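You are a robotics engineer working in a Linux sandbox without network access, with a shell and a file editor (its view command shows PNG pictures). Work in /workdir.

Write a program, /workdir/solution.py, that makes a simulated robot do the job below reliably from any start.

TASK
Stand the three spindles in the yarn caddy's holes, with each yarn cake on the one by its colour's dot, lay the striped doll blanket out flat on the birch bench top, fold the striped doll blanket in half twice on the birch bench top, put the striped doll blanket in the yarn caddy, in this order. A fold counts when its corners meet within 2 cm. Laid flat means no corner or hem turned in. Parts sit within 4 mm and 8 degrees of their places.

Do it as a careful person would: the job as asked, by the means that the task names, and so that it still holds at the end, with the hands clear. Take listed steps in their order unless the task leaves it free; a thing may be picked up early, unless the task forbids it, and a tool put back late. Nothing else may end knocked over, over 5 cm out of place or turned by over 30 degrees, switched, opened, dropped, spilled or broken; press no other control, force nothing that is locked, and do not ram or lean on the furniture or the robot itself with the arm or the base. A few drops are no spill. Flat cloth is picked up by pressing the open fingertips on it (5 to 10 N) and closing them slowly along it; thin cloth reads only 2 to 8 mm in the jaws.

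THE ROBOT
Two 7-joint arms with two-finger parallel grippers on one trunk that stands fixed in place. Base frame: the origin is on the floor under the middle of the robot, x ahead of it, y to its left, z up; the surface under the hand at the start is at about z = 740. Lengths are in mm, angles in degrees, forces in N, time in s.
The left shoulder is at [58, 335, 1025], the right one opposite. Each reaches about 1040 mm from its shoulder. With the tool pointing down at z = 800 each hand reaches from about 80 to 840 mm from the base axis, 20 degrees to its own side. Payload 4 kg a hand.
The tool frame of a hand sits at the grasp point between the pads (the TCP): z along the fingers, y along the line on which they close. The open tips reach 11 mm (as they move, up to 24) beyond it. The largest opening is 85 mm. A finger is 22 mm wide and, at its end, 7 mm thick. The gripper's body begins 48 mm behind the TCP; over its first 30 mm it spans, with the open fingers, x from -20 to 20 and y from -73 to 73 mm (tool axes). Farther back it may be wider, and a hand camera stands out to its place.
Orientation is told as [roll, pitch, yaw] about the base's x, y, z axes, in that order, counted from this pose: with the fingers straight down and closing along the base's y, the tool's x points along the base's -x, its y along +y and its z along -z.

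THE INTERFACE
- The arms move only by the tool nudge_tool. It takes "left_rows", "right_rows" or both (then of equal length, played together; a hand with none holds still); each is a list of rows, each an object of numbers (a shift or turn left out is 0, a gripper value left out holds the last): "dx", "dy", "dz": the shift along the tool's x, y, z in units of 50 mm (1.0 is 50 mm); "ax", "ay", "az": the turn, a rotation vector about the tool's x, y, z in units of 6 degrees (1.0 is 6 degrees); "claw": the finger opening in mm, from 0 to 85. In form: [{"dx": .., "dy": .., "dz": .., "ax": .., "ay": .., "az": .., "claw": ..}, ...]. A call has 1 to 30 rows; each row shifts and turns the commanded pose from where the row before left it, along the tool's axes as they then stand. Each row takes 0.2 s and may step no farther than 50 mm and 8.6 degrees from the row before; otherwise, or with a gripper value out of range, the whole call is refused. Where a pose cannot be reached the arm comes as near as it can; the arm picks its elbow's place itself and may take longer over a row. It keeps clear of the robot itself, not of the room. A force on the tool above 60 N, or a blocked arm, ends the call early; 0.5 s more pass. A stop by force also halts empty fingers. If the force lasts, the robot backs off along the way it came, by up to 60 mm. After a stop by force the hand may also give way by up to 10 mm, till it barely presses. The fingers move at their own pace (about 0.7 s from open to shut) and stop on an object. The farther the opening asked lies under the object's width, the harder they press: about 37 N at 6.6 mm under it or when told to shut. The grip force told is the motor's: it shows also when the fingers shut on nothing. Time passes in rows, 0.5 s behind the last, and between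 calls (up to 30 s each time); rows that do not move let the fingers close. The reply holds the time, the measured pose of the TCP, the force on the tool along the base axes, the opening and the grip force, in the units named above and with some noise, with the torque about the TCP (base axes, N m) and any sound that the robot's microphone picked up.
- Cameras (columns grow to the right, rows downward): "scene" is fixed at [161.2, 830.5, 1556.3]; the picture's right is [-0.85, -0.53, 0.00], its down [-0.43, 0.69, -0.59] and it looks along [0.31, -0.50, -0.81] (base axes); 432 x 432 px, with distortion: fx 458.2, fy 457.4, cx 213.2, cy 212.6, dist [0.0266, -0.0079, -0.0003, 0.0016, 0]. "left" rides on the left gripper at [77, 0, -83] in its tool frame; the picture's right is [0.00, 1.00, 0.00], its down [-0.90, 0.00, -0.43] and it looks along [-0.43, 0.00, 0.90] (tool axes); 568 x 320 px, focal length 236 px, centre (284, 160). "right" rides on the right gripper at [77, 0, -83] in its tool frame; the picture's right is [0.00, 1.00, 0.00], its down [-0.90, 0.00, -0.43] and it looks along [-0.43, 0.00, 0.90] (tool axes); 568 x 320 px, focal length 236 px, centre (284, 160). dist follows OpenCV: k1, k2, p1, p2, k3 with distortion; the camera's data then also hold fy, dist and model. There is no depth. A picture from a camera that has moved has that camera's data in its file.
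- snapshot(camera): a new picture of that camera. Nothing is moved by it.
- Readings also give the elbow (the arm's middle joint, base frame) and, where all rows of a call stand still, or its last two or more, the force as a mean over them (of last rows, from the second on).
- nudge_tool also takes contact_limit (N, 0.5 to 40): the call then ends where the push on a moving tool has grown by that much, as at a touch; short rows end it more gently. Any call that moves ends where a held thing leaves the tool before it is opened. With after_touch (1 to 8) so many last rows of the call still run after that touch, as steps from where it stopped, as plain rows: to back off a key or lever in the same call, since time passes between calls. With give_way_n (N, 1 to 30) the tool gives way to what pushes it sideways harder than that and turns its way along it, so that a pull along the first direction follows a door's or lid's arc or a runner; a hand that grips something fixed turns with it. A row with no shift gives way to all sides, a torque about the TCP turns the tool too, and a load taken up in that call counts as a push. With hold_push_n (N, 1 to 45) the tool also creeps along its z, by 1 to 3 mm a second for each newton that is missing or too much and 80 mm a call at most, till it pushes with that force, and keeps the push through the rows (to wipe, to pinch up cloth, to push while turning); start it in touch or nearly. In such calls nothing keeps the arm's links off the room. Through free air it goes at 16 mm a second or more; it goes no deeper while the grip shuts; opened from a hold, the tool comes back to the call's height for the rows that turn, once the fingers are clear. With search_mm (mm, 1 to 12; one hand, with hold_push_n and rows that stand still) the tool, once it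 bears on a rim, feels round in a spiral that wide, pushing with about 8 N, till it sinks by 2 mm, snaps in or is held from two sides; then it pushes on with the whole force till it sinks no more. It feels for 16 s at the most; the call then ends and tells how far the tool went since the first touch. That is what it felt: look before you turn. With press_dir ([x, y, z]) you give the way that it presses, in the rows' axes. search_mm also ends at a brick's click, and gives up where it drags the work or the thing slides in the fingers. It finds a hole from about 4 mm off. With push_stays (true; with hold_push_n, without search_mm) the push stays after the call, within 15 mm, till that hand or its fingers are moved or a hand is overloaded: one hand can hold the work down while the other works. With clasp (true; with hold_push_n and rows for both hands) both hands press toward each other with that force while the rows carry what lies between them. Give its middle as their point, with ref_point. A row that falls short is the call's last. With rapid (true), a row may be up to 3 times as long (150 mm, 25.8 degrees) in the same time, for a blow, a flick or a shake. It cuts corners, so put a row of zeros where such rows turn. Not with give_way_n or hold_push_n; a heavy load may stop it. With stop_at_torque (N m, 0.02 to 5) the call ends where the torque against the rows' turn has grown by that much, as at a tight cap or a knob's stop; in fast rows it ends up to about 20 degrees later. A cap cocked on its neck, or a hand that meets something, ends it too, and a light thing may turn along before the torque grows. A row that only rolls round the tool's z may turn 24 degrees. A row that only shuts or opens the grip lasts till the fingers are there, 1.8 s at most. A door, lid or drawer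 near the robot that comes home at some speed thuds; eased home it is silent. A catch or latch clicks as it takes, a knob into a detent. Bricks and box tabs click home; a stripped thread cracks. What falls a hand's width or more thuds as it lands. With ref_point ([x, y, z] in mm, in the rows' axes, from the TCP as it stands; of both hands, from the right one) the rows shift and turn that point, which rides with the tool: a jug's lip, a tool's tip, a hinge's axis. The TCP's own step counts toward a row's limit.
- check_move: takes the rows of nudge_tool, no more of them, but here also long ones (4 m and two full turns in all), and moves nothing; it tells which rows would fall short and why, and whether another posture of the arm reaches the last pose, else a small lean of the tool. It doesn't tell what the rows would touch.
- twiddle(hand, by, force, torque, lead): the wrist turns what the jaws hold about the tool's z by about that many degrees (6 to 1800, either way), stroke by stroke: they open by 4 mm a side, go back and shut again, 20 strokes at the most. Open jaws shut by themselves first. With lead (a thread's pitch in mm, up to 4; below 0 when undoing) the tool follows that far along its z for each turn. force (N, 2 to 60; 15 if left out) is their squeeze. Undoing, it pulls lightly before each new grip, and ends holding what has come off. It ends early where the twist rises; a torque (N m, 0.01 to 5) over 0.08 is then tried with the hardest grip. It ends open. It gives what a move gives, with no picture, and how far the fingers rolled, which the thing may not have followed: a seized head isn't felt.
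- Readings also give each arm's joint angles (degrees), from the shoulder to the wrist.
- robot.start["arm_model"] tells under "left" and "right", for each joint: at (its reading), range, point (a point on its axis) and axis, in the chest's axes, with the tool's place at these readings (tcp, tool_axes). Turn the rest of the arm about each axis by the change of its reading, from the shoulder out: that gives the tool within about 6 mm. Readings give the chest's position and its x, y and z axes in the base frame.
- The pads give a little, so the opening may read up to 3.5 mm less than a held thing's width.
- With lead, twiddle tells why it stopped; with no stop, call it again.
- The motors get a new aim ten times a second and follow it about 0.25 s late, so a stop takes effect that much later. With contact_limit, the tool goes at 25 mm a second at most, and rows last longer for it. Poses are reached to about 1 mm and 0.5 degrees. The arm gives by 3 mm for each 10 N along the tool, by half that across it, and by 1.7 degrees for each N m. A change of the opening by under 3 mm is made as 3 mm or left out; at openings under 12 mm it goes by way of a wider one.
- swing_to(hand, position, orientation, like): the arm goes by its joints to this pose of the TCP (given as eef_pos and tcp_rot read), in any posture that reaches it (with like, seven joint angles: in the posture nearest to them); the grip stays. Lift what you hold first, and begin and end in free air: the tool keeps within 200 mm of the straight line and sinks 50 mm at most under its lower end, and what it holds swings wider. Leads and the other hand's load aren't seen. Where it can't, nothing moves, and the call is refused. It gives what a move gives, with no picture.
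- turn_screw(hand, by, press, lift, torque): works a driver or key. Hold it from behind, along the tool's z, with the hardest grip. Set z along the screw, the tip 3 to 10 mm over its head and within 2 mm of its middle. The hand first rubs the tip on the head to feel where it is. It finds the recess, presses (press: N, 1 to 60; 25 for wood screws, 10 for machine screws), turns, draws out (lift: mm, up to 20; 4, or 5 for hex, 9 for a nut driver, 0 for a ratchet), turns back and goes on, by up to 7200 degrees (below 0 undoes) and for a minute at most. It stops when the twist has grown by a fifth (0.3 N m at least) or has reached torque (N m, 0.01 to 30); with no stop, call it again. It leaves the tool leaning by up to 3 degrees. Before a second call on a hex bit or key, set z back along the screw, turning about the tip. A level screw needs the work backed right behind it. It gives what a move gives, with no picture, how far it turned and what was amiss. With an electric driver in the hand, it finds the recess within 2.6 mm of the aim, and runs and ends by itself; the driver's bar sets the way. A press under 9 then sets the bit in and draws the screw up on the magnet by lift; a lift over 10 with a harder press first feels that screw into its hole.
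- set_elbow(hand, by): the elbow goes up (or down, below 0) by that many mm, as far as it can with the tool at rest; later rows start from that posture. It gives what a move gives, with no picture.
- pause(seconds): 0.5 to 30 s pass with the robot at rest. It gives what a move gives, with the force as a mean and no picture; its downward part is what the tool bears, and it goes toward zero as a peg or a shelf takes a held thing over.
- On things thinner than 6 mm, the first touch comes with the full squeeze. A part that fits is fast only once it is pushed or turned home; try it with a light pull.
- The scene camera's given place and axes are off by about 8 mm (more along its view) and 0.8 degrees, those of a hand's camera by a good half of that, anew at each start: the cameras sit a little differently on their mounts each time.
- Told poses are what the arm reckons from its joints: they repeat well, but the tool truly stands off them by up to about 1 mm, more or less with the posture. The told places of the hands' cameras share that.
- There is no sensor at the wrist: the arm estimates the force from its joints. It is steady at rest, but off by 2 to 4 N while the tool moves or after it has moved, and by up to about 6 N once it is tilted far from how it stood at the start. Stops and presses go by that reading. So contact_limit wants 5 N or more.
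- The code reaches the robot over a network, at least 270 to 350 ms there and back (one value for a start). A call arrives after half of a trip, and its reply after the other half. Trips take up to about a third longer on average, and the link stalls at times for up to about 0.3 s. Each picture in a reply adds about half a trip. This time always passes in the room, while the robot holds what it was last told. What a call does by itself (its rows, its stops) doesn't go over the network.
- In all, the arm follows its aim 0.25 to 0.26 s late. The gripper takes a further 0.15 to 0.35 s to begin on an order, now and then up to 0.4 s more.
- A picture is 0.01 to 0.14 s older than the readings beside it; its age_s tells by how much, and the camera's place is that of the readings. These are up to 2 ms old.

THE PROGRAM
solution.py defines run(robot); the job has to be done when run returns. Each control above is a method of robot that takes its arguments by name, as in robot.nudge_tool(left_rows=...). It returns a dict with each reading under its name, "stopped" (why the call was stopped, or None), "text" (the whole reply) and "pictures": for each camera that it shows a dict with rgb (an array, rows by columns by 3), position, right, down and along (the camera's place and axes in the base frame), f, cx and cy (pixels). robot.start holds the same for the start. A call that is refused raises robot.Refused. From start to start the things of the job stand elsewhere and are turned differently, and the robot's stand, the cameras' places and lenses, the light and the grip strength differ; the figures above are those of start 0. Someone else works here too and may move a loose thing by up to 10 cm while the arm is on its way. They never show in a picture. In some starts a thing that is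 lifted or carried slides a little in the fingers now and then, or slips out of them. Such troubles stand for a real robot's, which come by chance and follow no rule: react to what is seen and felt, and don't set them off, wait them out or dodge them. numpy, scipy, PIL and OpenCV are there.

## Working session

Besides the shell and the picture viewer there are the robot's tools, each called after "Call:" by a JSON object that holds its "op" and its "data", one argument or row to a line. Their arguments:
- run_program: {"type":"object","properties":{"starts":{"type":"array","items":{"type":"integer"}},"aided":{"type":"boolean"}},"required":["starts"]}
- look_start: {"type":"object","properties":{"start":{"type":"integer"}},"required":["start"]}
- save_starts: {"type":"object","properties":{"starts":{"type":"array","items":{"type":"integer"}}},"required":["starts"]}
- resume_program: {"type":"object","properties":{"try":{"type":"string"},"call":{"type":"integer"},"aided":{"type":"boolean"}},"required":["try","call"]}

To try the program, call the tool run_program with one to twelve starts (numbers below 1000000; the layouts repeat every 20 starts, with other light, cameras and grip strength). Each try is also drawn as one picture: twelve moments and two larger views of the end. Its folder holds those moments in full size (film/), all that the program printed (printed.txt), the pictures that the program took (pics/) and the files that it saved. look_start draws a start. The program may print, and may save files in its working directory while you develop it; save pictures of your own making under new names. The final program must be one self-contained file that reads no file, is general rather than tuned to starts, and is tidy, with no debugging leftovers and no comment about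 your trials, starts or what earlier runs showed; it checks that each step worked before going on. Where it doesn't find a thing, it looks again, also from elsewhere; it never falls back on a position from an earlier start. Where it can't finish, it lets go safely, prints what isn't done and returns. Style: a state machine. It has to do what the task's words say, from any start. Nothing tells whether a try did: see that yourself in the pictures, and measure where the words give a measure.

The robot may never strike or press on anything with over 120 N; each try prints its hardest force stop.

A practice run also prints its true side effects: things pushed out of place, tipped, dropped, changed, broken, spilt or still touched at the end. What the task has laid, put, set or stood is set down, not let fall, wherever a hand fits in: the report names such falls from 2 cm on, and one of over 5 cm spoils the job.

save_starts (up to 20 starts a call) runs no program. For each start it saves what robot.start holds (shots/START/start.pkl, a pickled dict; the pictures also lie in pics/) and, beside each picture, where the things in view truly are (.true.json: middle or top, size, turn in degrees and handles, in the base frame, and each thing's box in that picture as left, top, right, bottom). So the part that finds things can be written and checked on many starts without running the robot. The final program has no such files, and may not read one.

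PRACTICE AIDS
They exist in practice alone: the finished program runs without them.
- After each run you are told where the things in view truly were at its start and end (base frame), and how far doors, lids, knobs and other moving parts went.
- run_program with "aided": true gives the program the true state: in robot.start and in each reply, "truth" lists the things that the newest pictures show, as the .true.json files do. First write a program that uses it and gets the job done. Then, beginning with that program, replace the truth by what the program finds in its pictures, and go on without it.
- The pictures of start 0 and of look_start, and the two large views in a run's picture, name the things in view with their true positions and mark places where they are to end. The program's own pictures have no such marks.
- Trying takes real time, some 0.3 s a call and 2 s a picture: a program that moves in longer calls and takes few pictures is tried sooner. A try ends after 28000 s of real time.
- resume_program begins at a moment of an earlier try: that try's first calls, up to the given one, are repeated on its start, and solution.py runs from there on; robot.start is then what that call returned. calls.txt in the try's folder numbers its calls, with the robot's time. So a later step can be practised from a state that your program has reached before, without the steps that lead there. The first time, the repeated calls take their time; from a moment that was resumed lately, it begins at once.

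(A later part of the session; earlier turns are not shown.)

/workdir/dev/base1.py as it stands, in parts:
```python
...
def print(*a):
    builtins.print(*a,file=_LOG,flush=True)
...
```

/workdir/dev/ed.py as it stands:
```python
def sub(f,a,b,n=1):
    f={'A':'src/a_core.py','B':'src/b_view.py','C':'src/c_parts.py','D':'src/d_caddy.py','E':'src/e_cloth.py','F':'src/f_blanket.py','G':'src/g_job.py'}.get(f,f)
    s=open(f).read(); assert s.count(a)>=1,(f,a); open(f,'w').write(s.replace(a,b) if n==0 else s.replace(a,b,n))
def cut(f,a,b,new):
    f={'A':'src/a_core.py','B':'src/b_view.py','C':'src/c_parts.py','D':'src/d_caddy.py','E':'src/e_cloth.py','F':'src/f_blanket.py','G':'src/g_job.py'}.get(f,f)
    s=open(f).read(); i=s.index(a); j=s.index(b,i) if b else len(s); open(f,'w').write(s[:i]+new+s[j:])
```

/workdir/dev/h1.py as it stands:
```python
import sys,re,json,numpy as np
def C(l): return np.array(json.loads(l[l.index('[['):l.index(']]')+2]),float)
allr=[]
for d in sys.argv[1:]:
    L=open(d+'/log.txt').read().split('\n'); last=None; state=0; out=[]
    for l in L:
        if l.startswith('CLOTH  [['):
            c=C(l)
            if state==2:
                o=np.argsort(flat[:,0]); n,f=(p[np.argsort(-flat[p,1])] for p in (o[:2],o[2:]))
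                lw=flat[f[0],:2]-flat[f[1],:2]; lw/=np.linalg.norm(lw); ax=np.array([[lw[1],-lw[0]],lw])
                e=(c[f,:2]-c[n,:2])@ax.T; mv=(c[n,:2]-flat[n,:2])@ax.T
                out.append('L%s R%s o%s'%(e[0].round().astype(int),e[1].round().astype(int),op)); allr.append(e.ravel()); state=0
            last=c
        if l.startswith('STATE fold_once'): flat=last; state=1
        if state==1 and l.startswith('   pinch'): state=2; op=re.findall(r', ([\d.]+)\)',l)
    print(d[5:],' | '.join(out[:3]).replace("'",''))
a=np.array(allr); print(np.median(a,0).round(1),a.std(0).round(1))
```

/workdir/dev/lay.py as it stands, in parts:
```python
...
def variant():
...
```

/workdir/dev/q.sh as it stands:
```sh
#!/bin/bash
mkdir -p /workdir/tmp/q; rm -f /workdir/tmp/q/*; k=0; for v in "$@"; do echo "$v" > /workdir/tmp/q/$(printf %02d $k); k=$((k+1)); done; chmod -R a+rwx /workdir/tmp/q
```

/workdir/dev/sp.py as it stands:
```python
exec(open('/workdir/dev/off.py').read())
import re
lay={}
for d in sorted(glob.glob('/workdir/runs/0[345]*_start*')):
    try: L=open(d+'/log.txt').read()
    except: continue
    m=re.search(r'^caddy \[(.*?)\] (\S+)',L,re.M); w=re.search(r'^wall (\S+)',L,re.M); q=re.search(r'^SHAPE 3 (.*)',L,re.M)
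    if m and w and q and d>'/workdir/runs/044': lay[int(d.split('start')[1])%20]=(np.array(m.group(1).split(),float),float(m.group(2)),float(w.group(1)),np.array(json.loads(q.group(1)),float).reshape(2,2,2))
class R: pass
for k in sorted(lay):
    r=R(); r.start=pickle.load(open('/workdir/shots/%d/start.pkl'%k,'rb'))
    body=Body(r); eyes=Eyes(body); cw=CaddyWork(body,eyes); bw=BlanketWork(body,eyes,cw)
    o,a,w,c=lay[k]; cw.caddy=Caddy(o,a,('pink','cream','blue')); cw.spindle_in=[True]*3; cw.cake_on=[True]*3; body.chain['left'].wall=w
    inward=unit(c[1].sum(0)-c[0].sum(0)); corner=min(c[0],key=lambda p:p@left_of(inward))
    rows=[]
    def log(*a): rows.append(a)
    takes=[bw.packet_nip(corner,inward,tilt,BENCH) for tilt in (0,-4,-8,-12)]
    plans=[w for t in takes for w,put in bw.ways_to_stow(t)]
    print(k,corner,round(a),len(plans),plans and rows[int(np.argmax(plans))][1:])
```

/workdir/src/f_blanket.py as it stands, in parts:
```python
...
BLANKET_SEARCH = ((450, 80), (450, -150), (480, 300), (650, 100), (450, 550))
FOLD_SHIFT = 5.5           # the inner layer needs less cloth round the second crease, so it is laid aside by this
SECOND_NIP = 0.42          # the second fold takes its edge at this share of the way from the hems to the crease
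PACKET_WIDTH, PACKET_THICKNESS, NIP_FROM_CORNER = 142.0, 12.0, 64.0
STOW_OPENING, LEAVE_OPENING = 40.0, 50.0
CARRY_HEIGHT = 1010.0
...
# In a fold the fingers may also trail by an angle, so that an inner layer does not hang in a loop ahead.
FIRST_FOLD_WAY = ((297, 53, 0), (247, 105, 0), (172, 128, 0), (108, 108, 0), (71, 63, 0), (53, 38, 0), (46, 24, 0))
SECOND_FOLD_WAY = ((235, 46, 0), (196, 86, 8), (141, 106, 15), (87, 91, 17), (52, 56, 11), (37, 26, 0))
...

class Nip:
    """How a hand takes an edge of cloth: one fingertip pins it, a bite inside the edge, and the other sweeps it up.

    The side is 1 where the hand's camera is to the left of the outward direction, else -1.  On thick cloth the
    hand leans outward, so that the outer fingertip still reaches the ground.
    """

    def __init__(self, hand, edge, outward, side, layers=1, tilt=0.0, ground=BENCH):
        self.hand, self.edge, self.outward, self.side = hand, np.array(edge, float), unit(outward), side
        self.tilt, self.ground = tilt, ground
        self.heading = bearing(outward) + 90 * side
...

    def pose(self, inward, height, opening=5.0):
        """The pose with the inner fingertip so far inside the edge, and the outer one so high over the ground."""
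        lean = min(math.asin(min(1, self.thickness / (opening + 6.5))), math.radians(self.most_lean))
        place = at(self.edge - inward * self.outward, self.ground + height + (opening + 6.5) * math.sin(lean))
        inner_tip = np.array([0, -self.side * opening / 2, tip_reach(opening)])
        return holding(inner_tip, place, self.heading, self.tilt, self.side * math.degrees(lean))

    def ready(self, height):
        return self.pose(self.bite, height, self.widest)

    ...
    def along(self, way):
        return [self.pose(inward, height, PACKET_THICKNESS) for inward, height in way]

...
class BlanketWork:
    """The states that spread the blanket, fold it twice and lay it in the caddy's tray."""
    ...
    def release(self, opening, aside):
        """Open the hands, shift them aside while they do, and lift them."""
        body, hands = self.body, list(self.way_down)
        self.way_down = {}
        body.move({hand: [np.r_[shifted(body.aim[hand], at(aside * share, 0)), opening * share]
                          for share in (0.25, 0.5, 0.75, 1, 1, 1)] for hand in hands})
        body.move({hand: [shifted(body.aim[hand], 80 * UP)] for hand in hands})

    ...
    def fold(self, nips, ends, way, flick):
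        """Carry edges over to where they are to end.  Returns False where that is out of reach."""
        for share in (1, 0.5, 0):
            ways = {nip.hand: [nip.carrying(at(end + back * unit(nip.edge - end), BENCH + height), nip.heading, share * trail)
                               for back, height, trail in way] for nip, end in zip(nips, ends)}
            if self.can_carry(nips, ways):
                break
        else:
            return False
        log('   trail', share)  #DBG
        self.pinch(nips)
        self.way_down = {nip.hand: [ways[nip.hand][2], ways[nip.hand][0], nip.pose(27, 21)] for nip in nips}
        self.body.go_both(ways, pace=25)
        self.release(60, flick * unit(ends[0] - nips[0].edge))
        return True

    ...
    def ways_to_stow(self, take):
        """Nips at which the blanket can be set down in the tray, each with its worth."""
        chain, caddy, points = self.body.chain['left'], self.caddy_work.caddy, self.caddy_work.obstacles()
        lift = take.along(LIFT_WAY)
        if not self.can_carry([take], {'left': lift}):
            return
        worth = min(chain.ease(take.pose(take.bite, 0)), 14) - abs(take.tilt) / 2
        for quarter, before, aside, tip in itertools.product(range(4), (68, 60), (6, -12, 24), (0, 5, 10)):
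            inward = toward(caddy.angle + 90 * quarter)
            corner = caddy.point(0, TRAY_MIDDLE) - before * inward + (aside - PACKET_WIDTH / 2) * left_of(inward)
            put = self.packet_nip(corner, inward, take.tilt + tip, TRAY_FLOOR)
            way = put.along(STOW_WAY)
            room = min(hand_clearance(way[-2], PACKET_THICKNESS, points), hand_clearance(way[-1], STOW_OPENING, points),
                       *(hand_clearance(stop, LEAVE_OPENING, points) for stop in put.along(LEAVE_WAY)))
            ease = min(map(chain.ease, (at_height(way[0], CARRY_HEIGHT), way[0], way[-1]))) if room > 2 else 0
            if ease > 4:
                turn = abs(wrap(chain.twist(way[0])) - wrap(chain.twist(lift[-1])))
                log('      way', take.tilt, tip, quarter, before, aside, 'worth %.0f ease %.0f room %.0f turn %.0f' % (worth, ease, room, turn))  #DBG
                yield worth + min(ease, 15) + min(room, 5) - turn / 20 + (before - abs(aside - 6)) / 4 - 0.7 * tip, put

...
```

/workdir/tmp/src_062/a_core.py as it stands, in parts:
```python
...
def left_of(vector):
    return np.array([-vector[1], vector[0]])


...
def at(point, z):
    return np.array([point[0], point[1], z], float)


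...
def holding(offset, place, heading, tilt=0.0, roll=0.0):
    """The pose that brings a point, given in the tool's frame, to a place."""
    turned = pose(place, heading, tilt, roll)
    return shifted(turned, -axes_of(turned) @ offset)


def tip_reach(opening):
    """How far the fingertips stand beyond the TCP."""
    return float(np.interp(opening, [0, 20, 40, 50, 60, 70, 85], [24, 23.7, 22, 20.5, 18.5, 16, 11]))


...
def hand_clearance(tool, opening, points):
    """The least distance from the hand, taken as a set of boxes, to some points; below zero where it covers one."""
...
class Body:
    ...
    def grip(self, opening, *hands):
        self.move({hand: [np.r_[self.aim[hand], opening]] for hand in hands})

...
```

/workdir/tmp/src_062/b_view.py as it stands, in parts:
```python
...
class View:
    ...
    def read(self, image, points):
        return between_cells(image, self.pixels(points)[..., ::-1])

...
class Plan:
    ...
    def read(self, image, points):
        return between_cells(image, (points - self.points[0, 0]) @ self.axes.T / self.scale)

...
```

View /workdir/tmp/v.png

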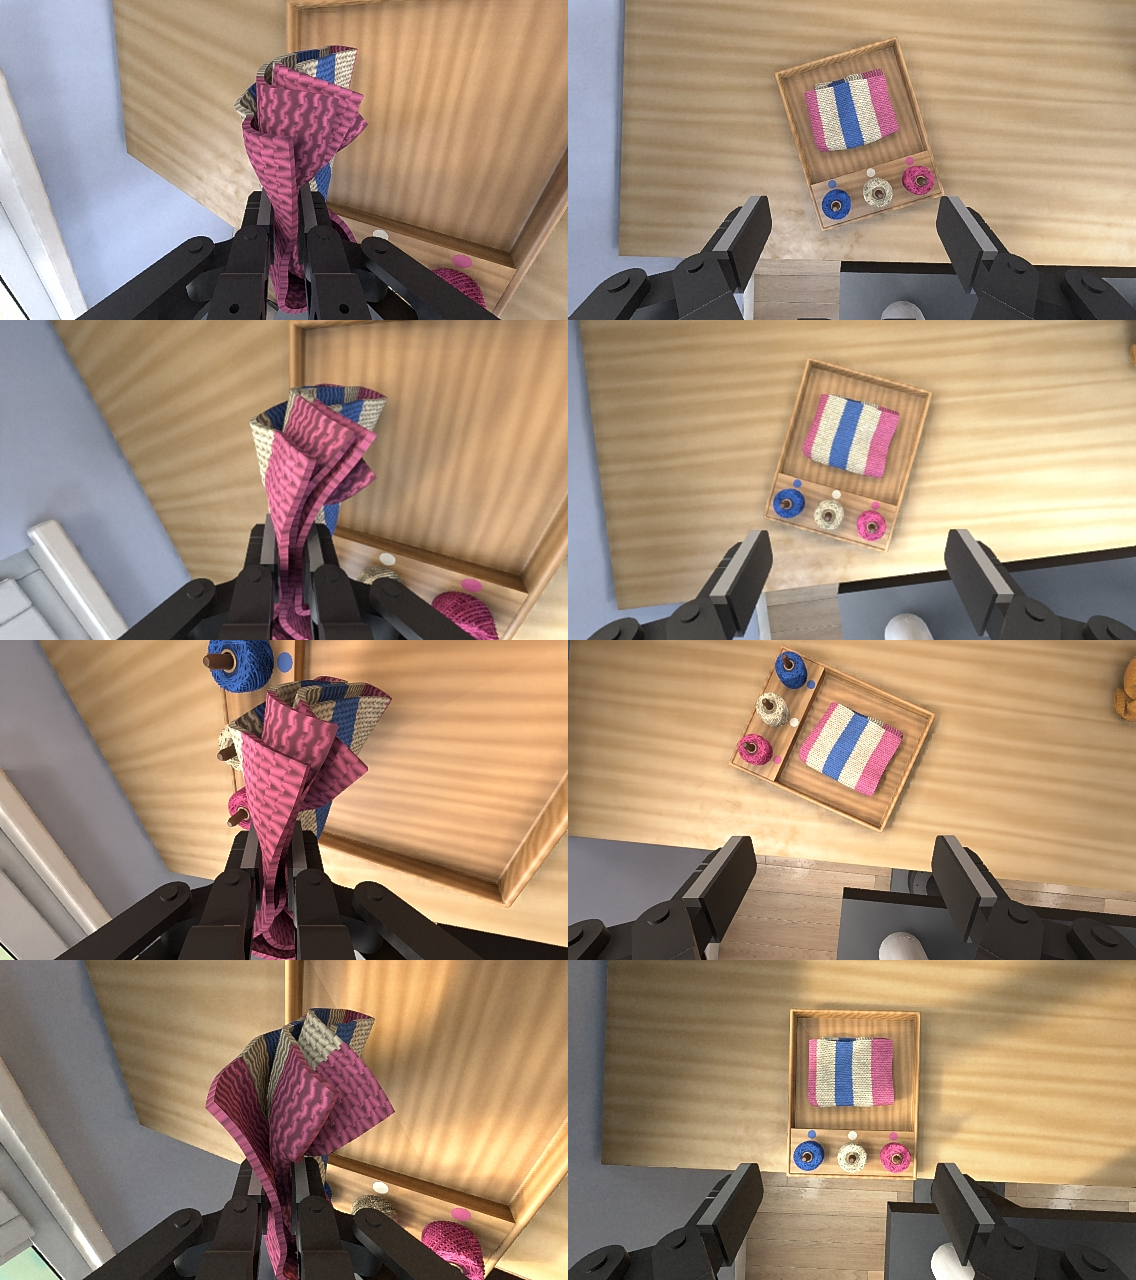

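```bash
cd /workdir; for f in r7 r8 r9 r10; do echo "== $f"; sed -n '1,/^def /p' dev/$f.py | cut -c1-260 | head -16; done; for n in 050 051; do grep -h "^REL" runs/${n}_*/log.txt | grep " 0 after" | sed 's/, /,/g' | cut -c5-100 ; done
```

```text
== r7
STARTS = [0, 1, 2, 3, 4, 5, 6, 7, 8, 11, 13, 17]
exec(open('/workdir/dev/kinds.py').read())
_once = BlanketWork.fold_once
def fold_once(self):
== r8
def run(robot):
    body, eyes, cw, bw = resumed(robot, [565.4, 369.2], -132.0, [-0.3, 3.8, 6.9, 0.2, 0.2, 0.1], [0.6, 0.2, 0], FLAT, [437, 47])
    for y, x, o, h, head in ((160, 385, 24, 7, 86), (-55, 372, 36, 7, 86), (160, 385, 36, 9, 86), (-55, 372, 24, 5, 86)):
        def P(z, o): return pose([x, y, BENCH + z + tip_reach(o)], head)
        body.travel('left', P(60, o), 880, opening=o)
        body.move({'left': [P(22, o)]}); body.move({'left': [P(h, o)]}, pace=4)
        body.move({'left': [np.r_[P(h, k), k if k > 8 else 0] for k in np.r_[np.arange(o - 4, 11, -4), 6]]}); body.grip(0, 'left')
        body.move({'left': [P(70, 0)]}, pace=20); eyes.look('left'); corners('lifted %s' % ((o, h),))
        body.move({'left': [P(12, 0)]}, pace=20); body.grip(50, 'left'); body.move({'left': [P(90, 0)]})
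== r9
def run(robot):
    # cloth only: spread, fold twice, then unfold from the packet and fold again
    body = Body(robot); eyes = Eyes(body); work = CaddyWork(body, eyes); bw = BlanketWork(body, eyes, work)
    body.park('right'); work.find()
    state = bw.survey; n = 0; packets = 0
    while n < 60:
        if state == bw.stow:
            packets += 1
            if packets == 2: break
            bw.shape = CRUMPLED; state = bw.spread
        log('STATE', state.__name__); n += 1
        try: state = state()
        except Setback as e:
            log('SETBACK', e); state = bw.let_go
== r10
STARTS = [0, 1, 2, 3, 4, 5, 6, 7, 8, 11, 13, 17]
exec(open('/workdir/dev/kinds.py').read())
_once = BlanketWork.fold_once
def fold_once(self):
S0 0 after [[6,13,3],[5,10,8],[0,12,12],[18,-1,11]] 22 85.2
S3 0 after [[6,9,3],[-3,7,7],[-1,6,12],[7,1,18]] 12 85.1
S1 0 after [[14,-25,3],[0,-20,16],[-4,-19,24],[12,-21,34]] 19 85.2
S2 0 after [[26,5,3],[17,-4,17],[1,-2,14],[13,-11,27]] 25 85.1
S0 0 after [[-1,7,3],[-7,1,8],[-6,1,13],[4,0,18]] 11 85.0
S1 0 after [[26,-15,10],[4,-2,8],[1,0,13],[14,-10,27]] 30 85.3
S3 0 after [[0,3,9],[-1,-4,13],[-1,-6,18],[12,-6,26]] 15 85.1
P1 0 after [[18,13,3],[11,9,9],[0,12,7],[8,2,20]] 18 85.2
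P2 0 after [[6,8,3],[4,4,7],[-4,5,12],[7,-6,15]] 16 85.1
P3 0 after [[9,-1,3],[2,-5,6],[-2,-8,10],[5,-8,17]] 13 85.1
P1 0 after [[12,8,3],[3,9,5],[-2,11,9],[13,-2,15]] 20 85.2
P2 0 after [[8,6,3],[-5,5,6],[-4,7,12],[0,4,18]] 13 84.6
P3 0 after [[14,6,3],[4,10,4],[2,6,9],[12,-2,13]] 14 84.8
P1 0 after [[3,16,3],[2,15,8],[-7,19,14],[4,4,19]] 19 84.8
P2 0 after [[16,6,3],[1,7,15],[-3,10,19],[11,0,30]] 19 85.3
P3 0 after [[16,15,3],[8,12,5],[1,15,7],[14,1,13]] 19 85.2
P1 0 after [[5,14,3],[3,11,7],[-1,11,12],[13,-1,12]] 19 84.7
P3 0 after [[11,10,5],[3,1,17],[-3,1,21],[10,0,35]] 16 85.2
```

```bash
cd /workdir; grep -h "^REL" runs/058_*/log.txt | sed 's/, /,/g' | cut -c5-120;  grep -h "^REL" runs/059_*/log.txt | sed 's/, /,/g' | cut -c5-120; sed -n '/STATE survey/,$p' runs/063_start434/log.txt | grep -v "^   lane\|moved?\|^CLOTH\|      way\|^survey\|STATE survey" | cut -c1-150 | head -70
```

```text
REAL 0 before [[6,-1,3],[-1,1,9],[2,0,14],[6,5,19]] 8 85.2
REAL 0 pinched [[18,5,7],[8,3,16],[8,12,21],[11,25,50]] 22 15.6
REAL 0 lifted [[18,118,181],[10,113,189],[7,127,196],[9,146,226]] 33 13.2
REAL 0 carried [[1,78,171],[-8,74,181],[-1,81,190],[-11,97,197]] 23 11.2
REAL 0 w0 [[1,54,124],[-8,50,134],[-1,57,143],[-12,73,150]] 23 11.2
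REAL 0 w1 [[-6,-1,49],[-9,-8,59],[-1,-3,66],[-11,14,75]] 22 11.2
REAL 0 w2 [[-10,-29,27],[-14,-37,36],[-3,-34,47],[-12,-18,57]] 19 11.2
REAL 0 w3 [[1,-24,10],[0,-34,19],[6,-27,32],[-4,-10,41]] 24 11.2
REAL 0 w4 [[23,-10,6],[24,-20,18],[21,-10,36],[11,7,45]] 30 11.2
REAL 0 opened [[19,-15,3],[15,-27,6],[20,-24,14],[11,-12,26]] 16 40.4
REAL 0 after [[14,-20,3],[4,-31,3],[9,-31,10],[6,-18,19]] 15 50.4
BENCH 0 before [[6,-1,3],[-1,1,9],[2,0,14],[6,5,19]] 8 85.2
BENCH 0 pinched [[18,5,7],[7,3,16],[9,11,21],[12,22,47]] 19 15.6
BENCH 0 lifted [[18,118,180],[11,113,188],[8,127,195],[10,147,227]] 34 13.2
BENCH 0 carried [[2,86,161],[-2,83,167],[-8,93,171],[-14,106,189]] 26 10.4
BENCH 0 w0 [[1,62,116],[-3,59,121],[-8,69,125],[-14,82,144]] 26 10.4
BENCH 0 w1 [[0,4,41],[-2,-2,46],[-7,8,50],[-14,22,72]] 27 10.4
BENCH 0 w2 [[-7,-20,17],[-4,-31,23],[-6,-26,29],[-14,-11,50]] 23 10.4
BENCH 0 w3 [[-2,-12,3],[1,-23,5],[1,-22,11],[-8,-7,37]] 18 10.8
BENCH 0 w4 [[14,7,3],[18,-5,5],[18,-3,11],[9,11,37]] 18 10.8
BENCH 0 opened [[4,14,3],[5,3,7],[4,3,12],[2,14,18]] 11 39.6
BENCH 0 after [[0,11,3],[0,0,7],[-1,0,12],[2,7,18]] 11 49.6
   #123 nudge l [ 323.8   89.2 1131.3   -5.2   24.9   -0.3] F [1.9 0.7 0.7] o 85.2 0 q [-16 -14 -58 101   3  66 -38] t262/559  
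   #124 snap left
   #125 nudge l [ 245.2  108.  1170.6  -11.5   25.2   -0.4] F [ 1.3 -0.1  0.2] o 85.2 0 q [ -2 -26 -40 101  -6  76 -26] t264/563  
   #126 snap left
STATE spread
   hold [('left', array([327. , 154.4]), 57), ('right', array([315.6,   4.1]), -55)] 158
   #127 nudge l [336.3 149.6 862.6  56.7  -6.4   0.1] F [ 1.   1.8 -0.9] o 42.4 0 q [ -12   30  -53  122   26   42 -114] t269/572  
   #128 set_e l [336.8 149.5 862.7  56.6  -6.3  -0.1] F [ 0.9  1.9 -1.4] o 42.4 0 q [  6  22 -27 122   6  38 -92] t271/575  
   #129 nudge r [326.   10.8 861.9 -54.9  -6.1   0.1] F [0.4 2.1 2.2] o 42.4 0 q [ 61  29  18 107 -21  46 -85] t276/582  
   #130 nudge l [336.4 148.9 787.4  56.6  -6.4   0.1] F [-0.5  0.5 -1. ] o 42.4 0 q [ 12  33 -20 127  11  23 -96] t277/586  
   #130 nudge r [326.4  11.1 786.8 -54.9  -6.1   0. ] F [2.4 1.2 0.8] o 42.4 0 q [ 57  38  14 110 -26  34 -79] t277/586  
   #131 nudge l [337.7 148.9 765.3  56.6  -6.2  -0.4] F [0.4 1.4 4.9] o 42.8 0 q [ 14  36 -17 128  12  18 -96] t279/599  
   #131 nudge r [327.   11.8 764.9 -54.9  -6.1   0.5] F [ 0.9 -0.9  6.3] o 42.8 0 q [ 56  40  12 111 -28  30 -77] t279/599  
   #132 nudge l [351.4 139.5 767.7  56.7  -6.2  -0.1] F [-0.7 -0.8  6. ] o 5.6 5 q [ 15  36 -18 124  11  21 -96] t282/626  
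   #132 nudge r [340.1  21.2 767.6 -55.   -6.2   0.3] F [-1.2 -2.1  7.9] o 5.2 7 q [ 56  41  13 108 -27  33 -78] t282/627  
   #133 nudge l [351.4 139.5 767.7  56.7  -6.2  -0.1] F [-0.7 -0.9  6.1] o 5.6 5 q [ 15  36 -18 124  11  21 -96] t282/639  
   #133 nudge r [340.1  21.2 767.6 -55.   -6.2   0.3] F [-0.9 -1.8  8. ] o 5.2 7 q [ 56  41  13 108 -27  33 -78] t282/639  
   pinch 0 [('left', 5.6), ('right', 5.2)]
   #134 nudge l [ 313.5  160.  1109.9   89.7   -6.9    0.1] F [ 2.7 -7.4 -1.8] o 3.6 45 q [   7   -3  -19   98   -7   82 -115] t287/688  
   #134 nudge r [ 313.4    0.2 1108.9  -89.9   -6.4   -0.1] F [-0.3  5.6  0.5] o 5.2 6 q [  75   11   32   84  -11   82 -132] t287/688  
   #135 nudge l [635.8 159.2 785.8  89.6  -6.2   0.2] F [ 0.6 -3.1  0.2] o 3.6 44 q [   7   54  -13   72    5   53 -107] t292/730  
   #135 nudge r [636.3   1.6 785.9 -89.9  -6.1  -0.3] F [0.6 2.1 0.2] o 5.2 7 q [  37   62   26   56  -31   66 -102] t292/730  
   #136 nudge l [665.5 161.1 784.2  89.8  -6.3   0.2] F [2.2 0.2 0.6] o 56.0 0 q [   7   58  -12   64    5   58 -106] t294/740  
   #136 nudge r [666.4  -0.9 784.2 -89.9  -6.2  -0.1] F [ 0.3 -0.7  0.2] o 56.0 0 q [  34   66   26   46  -31   70 -103] t294/740  
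   #137 nudge l [666.3 161.  865.   89.8  -6.3   0.1] F [ 0.7  1.7 -1.5] o 56.0 0 q [   7   52  -12   59    4   68 -106] t296/743  
   #137 nudge r [666.9  -1.1 864.3 -89.9  -6.1  -0.1] F [-0.6 -0.3  1.1] o 56.0 0 q [  34   62   26   41  -29   80 -105] t296/743  
   #138 nudge r [ 293.7 -465.4 1078.5  -29.8   -0.1    0.2] F [0.6 0.4 0.7] o 85.2 0 q [  3  -7  29 106   3  80  -4] t301/752  
   #139 nudge l [ 369.7   84.1 1130.3   -2.3   25.    -0.3] F [ 1.8  0.2 -0.6] o 85.2 0 q [ 21  -1 -31  97  20  68 -55] t305/758  
   #140 snap left
   shape 1 across [333.1 335.2 335.8] along [256.5 267.  266.5] cut [3.6 3.6 1.4 3.6] filled 0.82 back 0
STATE spread
   hold [('right', array([664.8, -36.2]), -99), ('left', array([678. , 146.9]), 85)] 184
   #141 nudge l [663.5 150.1 860.8  85.   -6.4   0.2] F [ 0.1  1.8 -1.8] o 42.0 0 q [   7   53  -15   59    6   68 -103] t310/768  
   #142 nudge r [650.5 -35.7 861.  -99.1  -6.   -0.2] F [-1.5  0.3  0.8] o 41.6 0 q [  35   56   28   54  -30   72 -109] t316/778  
   #143 set_e r [650.7 -35.7 861.3 -99.1  -6.1  -0.1] F [0.  1.  2.2] o 42.0 0 q [  31   55   19   54  -22   70 -113] t317/780  
   #144 nudge l [663.9 149.5 787.3  84.9  -6.4   0.1] F [1.6 2.1 0.5] o 42.0 0 q [   7   58  -14   63    6   59 -103] t318/782  
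   #144 nudge r [650.5 -35.4 786.2 -99.1  -6.1  -0.1] F [-0.8  0.7  0.3] o 42.0 0 q [  31   60   18   58  -24   62 -111] t318/782  
   #145 nudge l [664.1 149.  765.9  84.9  -6.3   0.2] F [1.6 1.1 4.5] o 42.4 1 q [   8   60  -13   63    6   57 -102] t320/789  
   #145 nudge r [650.8 -35.3 765.6 -99.1  -6.2  -0.1] F [-1.4 -0.5  4.3] o 42.0 1 q [  31   62   17   59  -24   60 -110] t320/789  
   #146 nudge l [647.3 150.5 768.2  84.9  -6.2  -0.4] F [1.9 0.4 4.6] o 5.2 6 q [   8   57  -13   69    6   53 -103] t323/816  
   #146 nudge r [634.4 -32.5 768.  -98.9  -6.2   0.2] F [1.6 0.1 5.2] o 6.4 11 q [  33   59   17   64  -24   57 -110] t323/816  
   #147 nudge l [647.3 150.5 768.2  84.9  -6.2  -0.4] F [1.9 0.6 4.7] o 5.2 7 q [   8   57  -13   69    6   53 -103] t324/828  
   #147 nudge r [634.4 -32.5 768.  -98.9  -6.2   0.2] F [1.6 0.2 5.3] o 6.4 10 q [  33   59   17   64  -24   57 -110] t324/828  
   pinch 0 [('right', 6.4), ('left', 5.2)]
   #148 nudge l [ 314.   175.6 1110.    89.7   -6.1    0.1] F [ 1.1 -0.3  0.5] o 4.8 5 q [   4   -4  -19   99   -7   83 -112] t329/877  
   #148 nudge r [ 314.1  -14.7 1107.5  -89.9   -6.     0.1] F [-1.6  0.6 -3. ] o 6.4 10 q [  62    9   17   86   -7   81 -134] t329/877  
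   #149 nudge l [636.6 174.1 784.5  89.7  -6.3   0.3] F [ 3.3  1.1 -0.4] o 4.8 5 q [   5   54  -13   72    6   53 -106] t334/922  
   #149 nudge r [636.8 -14.8 784.7 -89.9  -5.9  -0.1] F [0.  0.1 0.5] o 6.4 10 q [  32   60   15   58  -21   62 -105] t334/922  
   #150 nudge l [665.8 174.4 783.9  89.6  -6.3   0.1] F [1.6 1.6 0.7] o 56.4 0 q [   6   58  -13   65    5   57 -105] t336/932  
   #150 nudge r [666.2 -14.4 783.7 -90.   -6.    0.1] F [ 1.  -0.2  0.4] o 56.4 0 q [  30   64   15   49  -21   67 -106] t336/932  
   #151 nudge l [666.4 174.5 864.7  89.6  -6.3   0. ] F [ 0.6  0.8 -1.3] o 56.4 0 q [   5   52  -14   60    5   67 -105] t338/934  
   #151 nudge r [666.4 -14.3 864.5 -90.   -6.    0.2] F [ 0.7 -0.5  0.9] o 56.4 0 q [  30   59   16   44  -20   76 -108] t338/934  
   #152 nudge r [ 294.4 -466.1 1078.7  -29.9   -0.     0. ] F [-1.3 -0.2 -1.9] o 85.2 0 q [-11  -6  17 106   2  80  -2] t343/942  
   #153 nudge l [ 370.    85.3 1129.9   -2.4   25.     0.1] F [ 2.   0.4 -1. ] o 85.2 0 q [ 20  -1 -32  97  20  68 -54] t347/949  
   #154 snap left
   shape 1 across [335.  319.1 333.7] along [272.5 277.9 275.1] cut [3.6 2.8 2.8 4.2] filled 0.81 back 0
STATE spread
   hold [('left', array([344.9, 180. ]), 86), ('right', array([342.8, -14.5]), -85)] 195
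   #155 nudge l [357.1 182.3 862.   86.   -6.3   0.5] F [ 0.2  1.4 -0.9] o 42.4 0 q [   6   20  -17  124    0   35 -109] t352/959  
   #156 nudge r [354.1 -16.4 860.8 -85.2  -5.8  -0.1] F [ 0.1  0.9 -0.8] o 42.4 0 q [  42   28   -2  109   -6   40 -125] t357/966  
   #157 nudge l [356.  182.5 787.1  85.8  -6.3   0.5] F [ 1.7 -0.1  0.2] o 42.4 0 q [  10   31  -13  129    2   19 -110] t358/967  
   #157 nudge r [353.6 -16.5 785.3 -85.2  -5.8  -0.1] F [ 0.7 -0.4 -0.2] o 42.4 0 q [  42   36   -2  113   -7   27 -123] t358/967  
   #158 nudge l [357.1 181.6 765.   85.9  -6.2   0. ] F [1.  0.4 6.2] o 42.8 1 q [  12   35  -12  130    3   14 -110] t360/974  
   #158 nudge r [355.8 -15.5 764.9 -85.2  -5.9   0.3] F [ 0.  -1.9  7.4] o 42.8 1 q [  42   39   -2  114   -7   24 -122] t360/974  
   #159 nudge l [373.8 181.2 767.3  85.9  -6.5   0.2] F [-1.6 -0.3  6.4] o 5.6 6 q [  10   35  -12  127    2   17 -109] t363/994  
   #159 nudge r [372.4 -14.4 767.4 -85.   -6.1   0.1] F [-1.   0.4  6.8] o 4.0 45 q [  40   40   -3  111   -7   26 -121] t363/994  
   #160 nudge l [373.8 181.2 767.3  85.9  -6.5   0.2] F [-1.5 -0.2  6.3] o 5.6 5 q [  10   35  -12  127    2   17 -109] t364/1003  
   #160 nudge r [372.4 -14.4 767.4 -85.   -6.1   0.1] F [-0.8  0.4  6.8] o 4.0 45 q [  40   40   -3  111   -7   26 -121] t364/1003  
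   pinch 0 [('left', 5.6), ('right', 4.0)]
   #161 nudge l [ 314.   181.1 1110.1   89.5   -6.6   -0.2] F [ 1.7 -4.4 -0.5] o 5.6 6 q [   5   -5  -17   99   -8   83 -111] t368/1039  
```

```bash
cd /workdir; sed -i "s/out.append('L%s R%s o%s'%(e\[0\].round().astype(int),e\[1\].round().astype(int),op))/out.append('L%s R%s mv%s near%s far%s'%(e[0].round().astype(int),e[1].round().astype(int),mv.round().astype(int).tolist(),flat[n,:2].astype(int).tolist(),flat[f,0].astype(int).tolist()))/" dev/h1.py; python3 dev/h1.py runs/063_start434 runs/057_start414 runs/063_start42[0-5] | tr '|' '\n'; grep -A22 "STATE fold_once" runs/063_start434/log.txt | grep -E "nudge|trail|shape|pinch" | head -22 | cut -c1-140; grep -B3 "STATE fold_once" runs/063_start434/log.txt | grep -E "SHAPE|shape"
```

```text
063_start434 L[-14 -13] R[-13  -8] mv[[4, 1], [0, 0]] near[[335, 215], [335, -61]] far[672, 672] 
 L[-15 -17] R[-15  -9] mv[[5, 0], [3, -1]] near[[331, 202], [347, -75]] far[668, 682] 
 L[328  -8] R[325  -2] mv[[12, 5], [5, 5]] near[[354, 226], [341, -53]] far[692, 677]
057_start414 L[-16 -13] R[ 1 -8] mv[[1, 0], [0, 1]] near[[357, 242], [327, -35]] far[687, 662] 
 L[-20 -17] R[  1 -11] mv[[3, 0], [3, -1]] near[[347, 229], [340, -49]] far[685, 678] 
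 L[-14 -13] R[  5 -11] mv[[0, 0], [2, -1]] near[[361, 245], [336, -32]] far[697, 675]
063_start420 L[-6 -7] R[ 3 -5] mv[[4, 0], [5, 0]] near[[342, 264], [344, -13]] far[679, 683]
063_start421 L[ 7 -6] R[ 4 -6] mv[[3, 0], [-1, 0]] near[[345, 206], [341, -71]] far[683, 673]
063_start422 L[ 0 -7] R[-9  4] mv[[3, 0], [4, 0]] near[[331, 230], [351, -46]] far[666, 683]
063_start423 L[-2 -6] R[ 3 -4] mv[[4, 3], [1, 0]] near[[347, 190], [333, -83]] far[683, 671]
063_start424 L[-2 -7] R[ 2 -6] mv[[3, 0], [4, 0]] near[[336, 214], [336, -64]] far[673, 673]
063_start425 L[  0 -12] R[ 6 -9] mv[[3, 0], [0, 0]] near[[354, 181], [358, -98]] far[693, 691]
[ -8.2 -12.7   2.9  -8. ] [75.8  4.7 72.6  4.7]
   trail 1
   #168 nudge l [655.9 204.2 861.8  90.2   0.1   0.4] F [1.1 0.9 1.6] o 42.4 0 q [   7   51  -10   63    8   68 -107] t391/1122  
   #169 nudge r [655.8 -42.1 859.6  90.5   0.3   0.1] F [-0.9 -2.   0.6] o 42.8 0 q [ 18  60 -23  46  20  77  56] t397/1131  
   #172 nudge l [655.2 203.5 786.2  90.1   0.1   0.3] F [ 1.6 -0.4 -0.5] o 42.4 0 q [   7   56  -11   67   10   58 -109] t400/1138  
   #172 nudge r [656.1 -42.8 784.8  90.4   0.3   0.1] F [-0.4 -1.7 -0.4] o 42.8 0 q [ 20  64 -16  51  15  67  58] t400/1138  
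   #173 nudge l [655.6 203.1 765.6  90.1   0.1   0.3] F [0.4 0.  6. ] o 42.4 1 q [   7   58  -10   68   10   56 -109] t402/1143  
   #173 nudge r [656.5 -42.4 765.2  90.5   0.4   0.1] F [-1.4 -2.6  5.9] o 43.2 2 q [ 20  65 -16  51  15  65  58] t402/1143  
   #174 nudge l [639.1 202.9 767.8  89.9   0.2   0. ] F [2.6 0.6 3.3] o 5.2 11 q [   7   55  -10   72   10   53 -109] t405/1165  
   #174 nudge r [639.1 -40.5 768.2  90.8   0.5   0. ] F [ 1.2 -0.2  6.2] o 4.8 27 q [ 20  63 -16  56  15  63  56] t405/1165  
   #175 nudge l [639.1 202.9 767.8  89.9   0.2   0. ] F [2.4 0.6 3.1] o 5.2 11 q [   7   55  -10   72   10   53 -109] t406/1176  
   #175 nudge r [639.1 -40.6 768.2  90.8   0.5   0.1] F [ 1.3 -0.2  6.4] o 4.8 27 q [ 20  63 -16  56  15  63  56] t406/1176  
   pinch 0 [('left', 5.2), ('right', 4.8)]
   #176 nudge l [377.3 198.9 788.6  90.   -0.    0.2] F [ 1.3 -1.2  0.3] o 4.8 8 q [  16   32   -8  125   10   24 -122] t410/1213  
   #176 nudge r [378.3 -51.2 787.5  90.8  -0.    0. ] F [-0.2  2.9 -0.6] o 4.0 45 q [ 30  38 -16 110  17  34  34] t410/1213  
   #177 nudge l [352.8 199.6 789.   90.1  -0.1   0.3] F [1.6 0.4 0.4] o 60.0 0 q [  17   30   -9  129   12   22 -125] t412/1224  
   #177 nudge r [354.1 -52.2 787.5  90.5  -0.    0.3] F [-1.2 -1.6 -0.9] o 60.8 0 q [ 32  37 -15 113  17  32  31] t412/1224  
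   #178 nudge l [352.5 199.3 868.3  90.1  -0.2   0.2] F [ 1.7  1.1 -0.8] o 60.0 0 q [  13   18  -13  124    6   38 -120] t413/1227  
   #178 nudge r [353.6 -53.1 867.5  90.4   0.1   0.1] F [-1.7 -0.1 -0.7] o 60.8 0 q [ 29  28 -20 109  13  45  35] t413/1227  
   trail 1
   #273 nudge l [651.2 204.7 861.   92.7   0.1   0.3] F [ 1.8 -0.1 -1.4] o 42.4 0 q [   6   50  -13   64   11   67 -111] t633/1843  
   #274 nudge r [663.9 -43.6 862.4  93.6  -0.1   0.1] F [-1.6  1.8  1.8] o 42.4 0 q [ 17  62 -29  42  26  80  58] t638/1848  
   #277 nudge l [650.5 204.5 786.3  92.7  -0.2   0.3] F [ 2.1  0.7 -0.6] o 42.4 0 q [   6   55  -12   68   11   58 -112] t642/1853  
   shape 1 across [337.  337.  334.6] along [274.  277.  275.6] cut [3.6 1.4 4.2 6.4] filled 0.83 back 0
SHAPE 1 [[671, -57], [669, 217], [334, -60], [332, 217]]
   shape 1 across [333.6 335.3 333.4] along [273.  278.  276.3] cut [2.8 2.2 2.8 4.2] filled 0.82 back 0
SHAPE 1 [[678, -55], [664, 218], [345, -74], [329, 203]]
   shape 1 across [336.3 335.6 335.4] along [271.9 279.3 276.4] cut [2.8 5.  5.  2.8] filled 0.81 back 0
SHAPE 1 [[676, -66], [687, 206], [340, -53], [352, 226]]
   shape 1 across [334.5 334.1 333.5] along [271.3 277.1 274.2] cut [3.6 2.8 4.2 5.7] filled 0.81 back 0
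SHAPE 1 [[678, -54], [670, 217], [343, -67], [336, 210]]
```

```bash
cd /workdir; ls runs/063_start423/film runs/063_start423; python3 -c "
import cv2,glob
for f in sorted(glob.glob('runs/063_start423/film/*'))[-3:]: print(f,cv2.imread(f).shape)"
```

```text
runs/063_start423:
calls.txt
film
film.png
log.txt
pics
printed.txt
shots.pkl
solution.py

runs/063_start423/film:
00_0s.png
01_26s.png
02_49s.png
03_83s.png
04_100s.png
05_129s.png
06_153s.png
07_194s.png
08_228s.png
09_289s.png
10_346s.png
11_420s.png
runs/063_start423/film/09_289s.png (400, 640, 3)
runs/063_start423/film/10_346s.png (400, 640, 3)
runs/063_start423/film/11_420s.png (400, 640, 3)
```

```bash
cd /workdir; cat > /tmp/e2.py <<'EOF'
exec(open('dev/ed.py').read())
sub('F','FOLD_SHIFT = 5.5 ','FOLD_SHIFT = 7.5 ')
cut('F','FIRST_FOLD_WAY =','\n\nclass Nip','''FIRST_FOLD_WAY = ((297, 53, 0), (246, 105, 0), (168, 128, 0), (101, 108, 0), (60, 63, 0), (41, 38, 0), (34, 24, 0))
SECOND_FOLD_WAY = ((235, 46, 0), (196, 86, 8), (141, 106, 15), (87, 91, 17), (49, 56, 11), (34, 26, 0))
# Ways of the inner fingertip with the folded blanket: inward from its hems, height, aside toward its corners, and
# the hand's lean.  The corners droop, so they are set down while the hand draws away from them.
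LIFT_WAY = ((51, 54, 0, 28), (86, 114, 0, 28), (155, 189, 0, 28))
STOW_WAY = ((124, 174, 0, 28), (114, 128, 0, 28), (70, 71, 8, 28), (36, 33, 16, 28), (34, 11, 14, 28), (35, 11, 0, 28))
LEAVE_WAY = ((5, 38, 0, 28), (5, 119, 0, 28))
''')
cut('F','    def pose(self, inward','    def ready','''    def leaning(self, inward, height, aside, lean, opening):
        """The pose with the inner fingertip so far inside the edge, over the ground and to the side."""
        place = at(self.edge - inward * self.outward + aside * left_of(self.outward), self.ground + height)
        inner_tip = np.array([0, -self.side * opening / 2, tip_reach(opening)])
        return holding(inner_tip, place, self.heading, self.tilt, self.side * lean)

    def pose(self, inward, height, opening=5.0):
        """The pose with the inner fingertip so far inside the edge, and the outer one so high over the ground."""
        lean = min(math.asin(min(1, self.thickness / (opening + 6.5))), math.radians(self.most_lean))
        return self.leaning(inward, height + (opening + 6.5) * math.sin(lean), 0, math.degrees(lean), opening)

''')
sub('F','[self.pose(inward, height, PACKET_THICKNESS) for inward, height in way]','[self.leaning(*stop, PACKET_THICKNESS) for stop in way]')
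sub('F','''            room = min(hand_clearance(way[-2], PACKET_THICKNESS, points), hand_clearance(way[-1], STOW_OPENING, points),''','''            room = min(*(hand_clearance(stop, PACKET_THICKNESS, points) for stop in way[-3:-1]),
                       hand_clearance(way[-1], STOW_OPENING, points),''')
sub('F','way[0], way[-1])))','way[0], way[-3], way[-1])))')
sub('F','''        self.release(60, flick''','''        self.body.grip(SLACK_OPENING, *ways)
        self.release(60, flick''')
sub('F','STOW_OPENING, LEAVE_OPENING = 40.0, 50.0','SLACK_OPENING, STOW_OPENING, LEAVE_OPENING = 15.0, 40.0, 50.0')
EOF
python3 /tmp/e2.py
cat > dev/r12.py <<'EOF'
WAYS = dict(A=STOW_WAY, B=((124, 174, 0, 28), (114, 128, 0, 28), (66, 67, 10, 24), (36, 35, 18, 14), (32, 21, 10, 6), (32, 14, 0, 4)))
MOST_STATES = 34
_start = BlanketWork.start
def start(self):
    global MOST_STATES
    variant(); return self.survey
BlanketWork.start = start
_carry = carry_out
def carry_out(work):
    global MOST_STATES
    MOST_STATES = 15 if isinstance(work, BlanketWork) else 34
    return _carry(work) and not isinstance(work, BlanketWork)
EOF
python3 - <<'EOF'
s=open('/workdir/dev/sp.py').read()
open('/tmp/spB.py','w').write(s.replace("class R: pass","class R: pass\nSTOW_WAY=((124, 174, 0, 28), (114, 128, 0, 28), (66, 67, 10, 24), (36, 35, 18, 14), (32, 21, 10, 6), (32, 14, 0, 4))").replace("for k in sorted(lay)","for k in (2,6,7,12,13,14,17,19)"))
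open('/tmp/spA.py','w').write(s.replace("for k in sorted(lay)","for k in (2,6,7,12,13,14,17,19)"))
EOF
python3 /tmp/spA.py > /tmp/A.txt & python3 /tmp/spB.py > /tmp/B.txt; wait; cat /tmp/A.txt /tmp/B.txt; sh dev/mk.sh r12.py; A="STOW_WAY=WAYS['A']"; B="STOW_WAY=WAYS['B']"; bash dev/q.sh "$A" "$B" "$A" "$B" "$A" "$B" "$A" "$B" "$A" "$B" "$A" "$B"; cat src/z_dev.py | head -50
```

```text
2 [317.  27.] 156 18 (-12, 0, 1, 68, 6, 'worth 8 ease 10 room 4 turn 160')
6 [336.  10.] 163 70 (-12, 0, 1, 68, 6, 'worth 8 ease 18 room 4 turn 157')
7 [341. -25.] -158 69 (-4, 0, 1, 68, 6, 'worth 12 ease 26 room 4 turn 196')
12 [362. -56.] 32 144 (0, 0, 1, 68, 6, 'worth 14 ease 39 room 4 turn 53')
13 [346. -33.] -19 104 (-4, 0, 1, 68, 6, 'worth 12 ease 24 room 4 turn 16')
14 [352. -91.] -16 135 (0, 0, 1, 68, 6, 'worth 14 ease 19 room 4 turn 21')
17 [341. -15.] -21 95 (-4, 0, 1, 68, 6, 'worth 12 ease 20 room 4 turn 11')
19 [344. -72.] -90 108 (-4, 0, 2, 68, 6, 'worth 12 ease 22 room 7 turn 37')
2 [317.  27.] 156 23 (-12, 0, 1, 68, 6, 'worth 8 ease 10 room 10 turn 160')
6 [336.  10.] 163 70 (-12, 0, 1, 68, 6, 'worth 8 ease 18 room 10 turn 157')
7 [341. -25.] -158 123 (-4, 0, 2, 68, 6, 'worth 12 ease 12 room 16 turn 63')
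12 [362. -56.] 32 163 (0, 0, 1, 68, 6, 'worth 14 ease 25 room 10 turn 53')
13 [346. -33.] -19 142 (-4, 0, 1, 68, 6, 'worth 12 ease 28 room 10 turn 16')
14 [352. -91.] -16 173 (0, 0, 1, 68, 6, 'worth 14 ease 20 room 10 turn 21')
17 [341. -15.] -21 119 (-4, 0, 1, 68, 6, 'worth 12 ease 26 room 10 turn 11')
19 [344. -72.] -90 113 (-4, 0, 2, 68, 6, 'worth 12 ease 24 room 16 turn 37')


# ======== development only
import time as _time, pickle as _pickle, builtins as _b
np.set_printoptions(precision=1, suppress=True, linewidth=220)
ELBOW = False
_LOG = open('log.txt', 'w')
def log(*a):
    _b.print(*a, file=_LOG, flush=True)
class _Proxy:
    def __init__(s, r):
        s._r = r; s.Refused = r.Refused; s.start = dict(r.start); s.n = 0; s.t0 = _time.time(); s.last = r.start; s.truth = r.start.get('truth'); s.shots = []
        if 'left_eef_pos' not in s.start: s.start.update(r.pause(seconds=0.5)); s.last = s.start
        s.start.setdefault('arm_model', _ARM); s.start.setdefault('chest position', [0, 0, 1024.7])
    def __getattr__(s, name):
        def call(**kw):
            t = _time.time()
            try: out = getattr(s._r, name)(**kw)
            except s._r.Refused as e:
                log('   !! refused', name, str(e)[:200]); raise
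            s.n += 1
            if 'truth' in out: s.truth = out['truth']
            if 'left_eef_pos' in out:
                s.last = out
                hs = [h for h in HANDS if h + '_rows' in kw or kw.get('hand') == h] or ['left']
                for h in hs:
                    ax = Rotation.from_euler('xyz', out[h + '_tcp_rot'], degrees=True).as_matrix() @ TOLD_ZERO
                    log('   #%d %s %s' % (s.n, name[:5], h[0]), pose_from(out[h + '_eef_pos'], ax), 'F', np.array(out[h + '_force']), 'o', out[h + '_opening'], round(out[h + '_finger_force']),
                        'q', np.round(out[h + '_joint angles']).astype(int), *(['E', np.round(out[h + '_elbow']).astype(int)] if ELBOW else []), 't%.0f/%.0f' % (out['t'], _time.time() - s.t0), (out['stopped'] or '')[:150], 'SHORT ' + ' '.join(l[:260] for l in out['text'].split('\n') if 'out of reach' in l) if 'out of reach' in out['text'] else '',
                        *[l[:200] for l in out['text'].split('\n') if 'sound' in l.lower() or 'heard' in l.lower()])
            elif name == 'snapshot':
                log('   #%d snap %s' % (s.n, kw['camera']))
                c = kw['camera']
                s.shots.append(dict(n=s.n, camera=c, truth=out.get('truth'), **{k: s.last.get(c + '_' + k) for k in ('eef_pos', 'tcp_rot', 'opening')}))
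                _pickle.dump(s.shots, open('shots.pkl', 'wb'))
            return out
        return call
_run = run
def run(robot):
    global PX
    PX = _Proxy(robot)
    try: _run(PX)
    except Exception:
        import traceback; log(traceback.format_exc()); _b.print(traceback.format_exc()[-600:])
def truth(name):
    return [t if 'blanket' in name else (t['centre'], t['yaw'], t['tilt']) for t in (PX.truth or []) if t['name'] == name and 'centre' in t]
_ARM = {'left': {'at': [-17.81, 12.12, 21.39, 85.73, -4.41, 82.93, -140.68], 'range': [[-175.0, 175.0], [-126.0, 126.0], [-175.0, 175.0], [2.0, 145.0], [-175.0, 175.0], [-117.0, 117.0], [-175.0, 175.0]], 'point': [[60.0, 330.0, -128.4], [58.4, 335.1, 0.0], [98.5, 354.7, 205.7], [144.5, 363.3, 410.9], [308.6, 489.3, 384.9], [390.0, 555.8, 372.0], [390.2, 555.8, 204.5]], 'axis': [[0.0, 0.0, -1.0], [-0.3058, 0.9521, 0.0], [0.1999, 0.0642, 0.9777], [-0.6243, 0.7774, 0.0766], [0.7679, 0.6287, -0.1223], [-0.6335, 0.7738, 0.0003], [0.0004, 0.0007, -1.0]], 'slides': [False, False, False, False, False, False, False], 'tcp': [390.3, 555.9, 62.5], 'tool_axes': [[-1.0, 0.0003, -0.0004], [0.0003, 1.0, 0.0007], [0.0004, 0.0007, -1.0]]}, 'right': {'at': [53.64, 29.46, 1.87, 76.62, -0.92, 74.01, 128.25], 'range': [[-175.0, 175.0], [-126.0, 126.0], [-175.0, 175.0], [2.0, 145.0], [-175.0, 175.0], [-117.0, 117.0], [-175.0, 175.0]], 'point': [[60.0, -330.0, -128.4], [64.3, -333.2, 0.0], [130.8, -253.7, 183.2], [187.1, -166.4, 366.3], [306.1, -5.2, 308.5], [369.0, 74.8, 279.2], [368.8, 74.7, 111.7]], 'axis': [[0.0, 0.0, 1.0], [-0.8053, 0.5928, 0.0], [-0.2915, -0.396, -0.8707], [-0.788, 0.6154, -0.0161], [-0.595, -0.7546, 0.2767], [-0.7854, 0.619, -0.0007], [0.0002, 0.0014, 1.0]], 'slides': [False, False, False, False, False, False, False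], 'tcp': [368.8, 74.5, -30.3], 'tool_axes': [[-1.0, -0.0002, 0.0002], [-0.0002, 1.0, -0.0014], [-0.0002, -0.0014, -1.0]]}}
```

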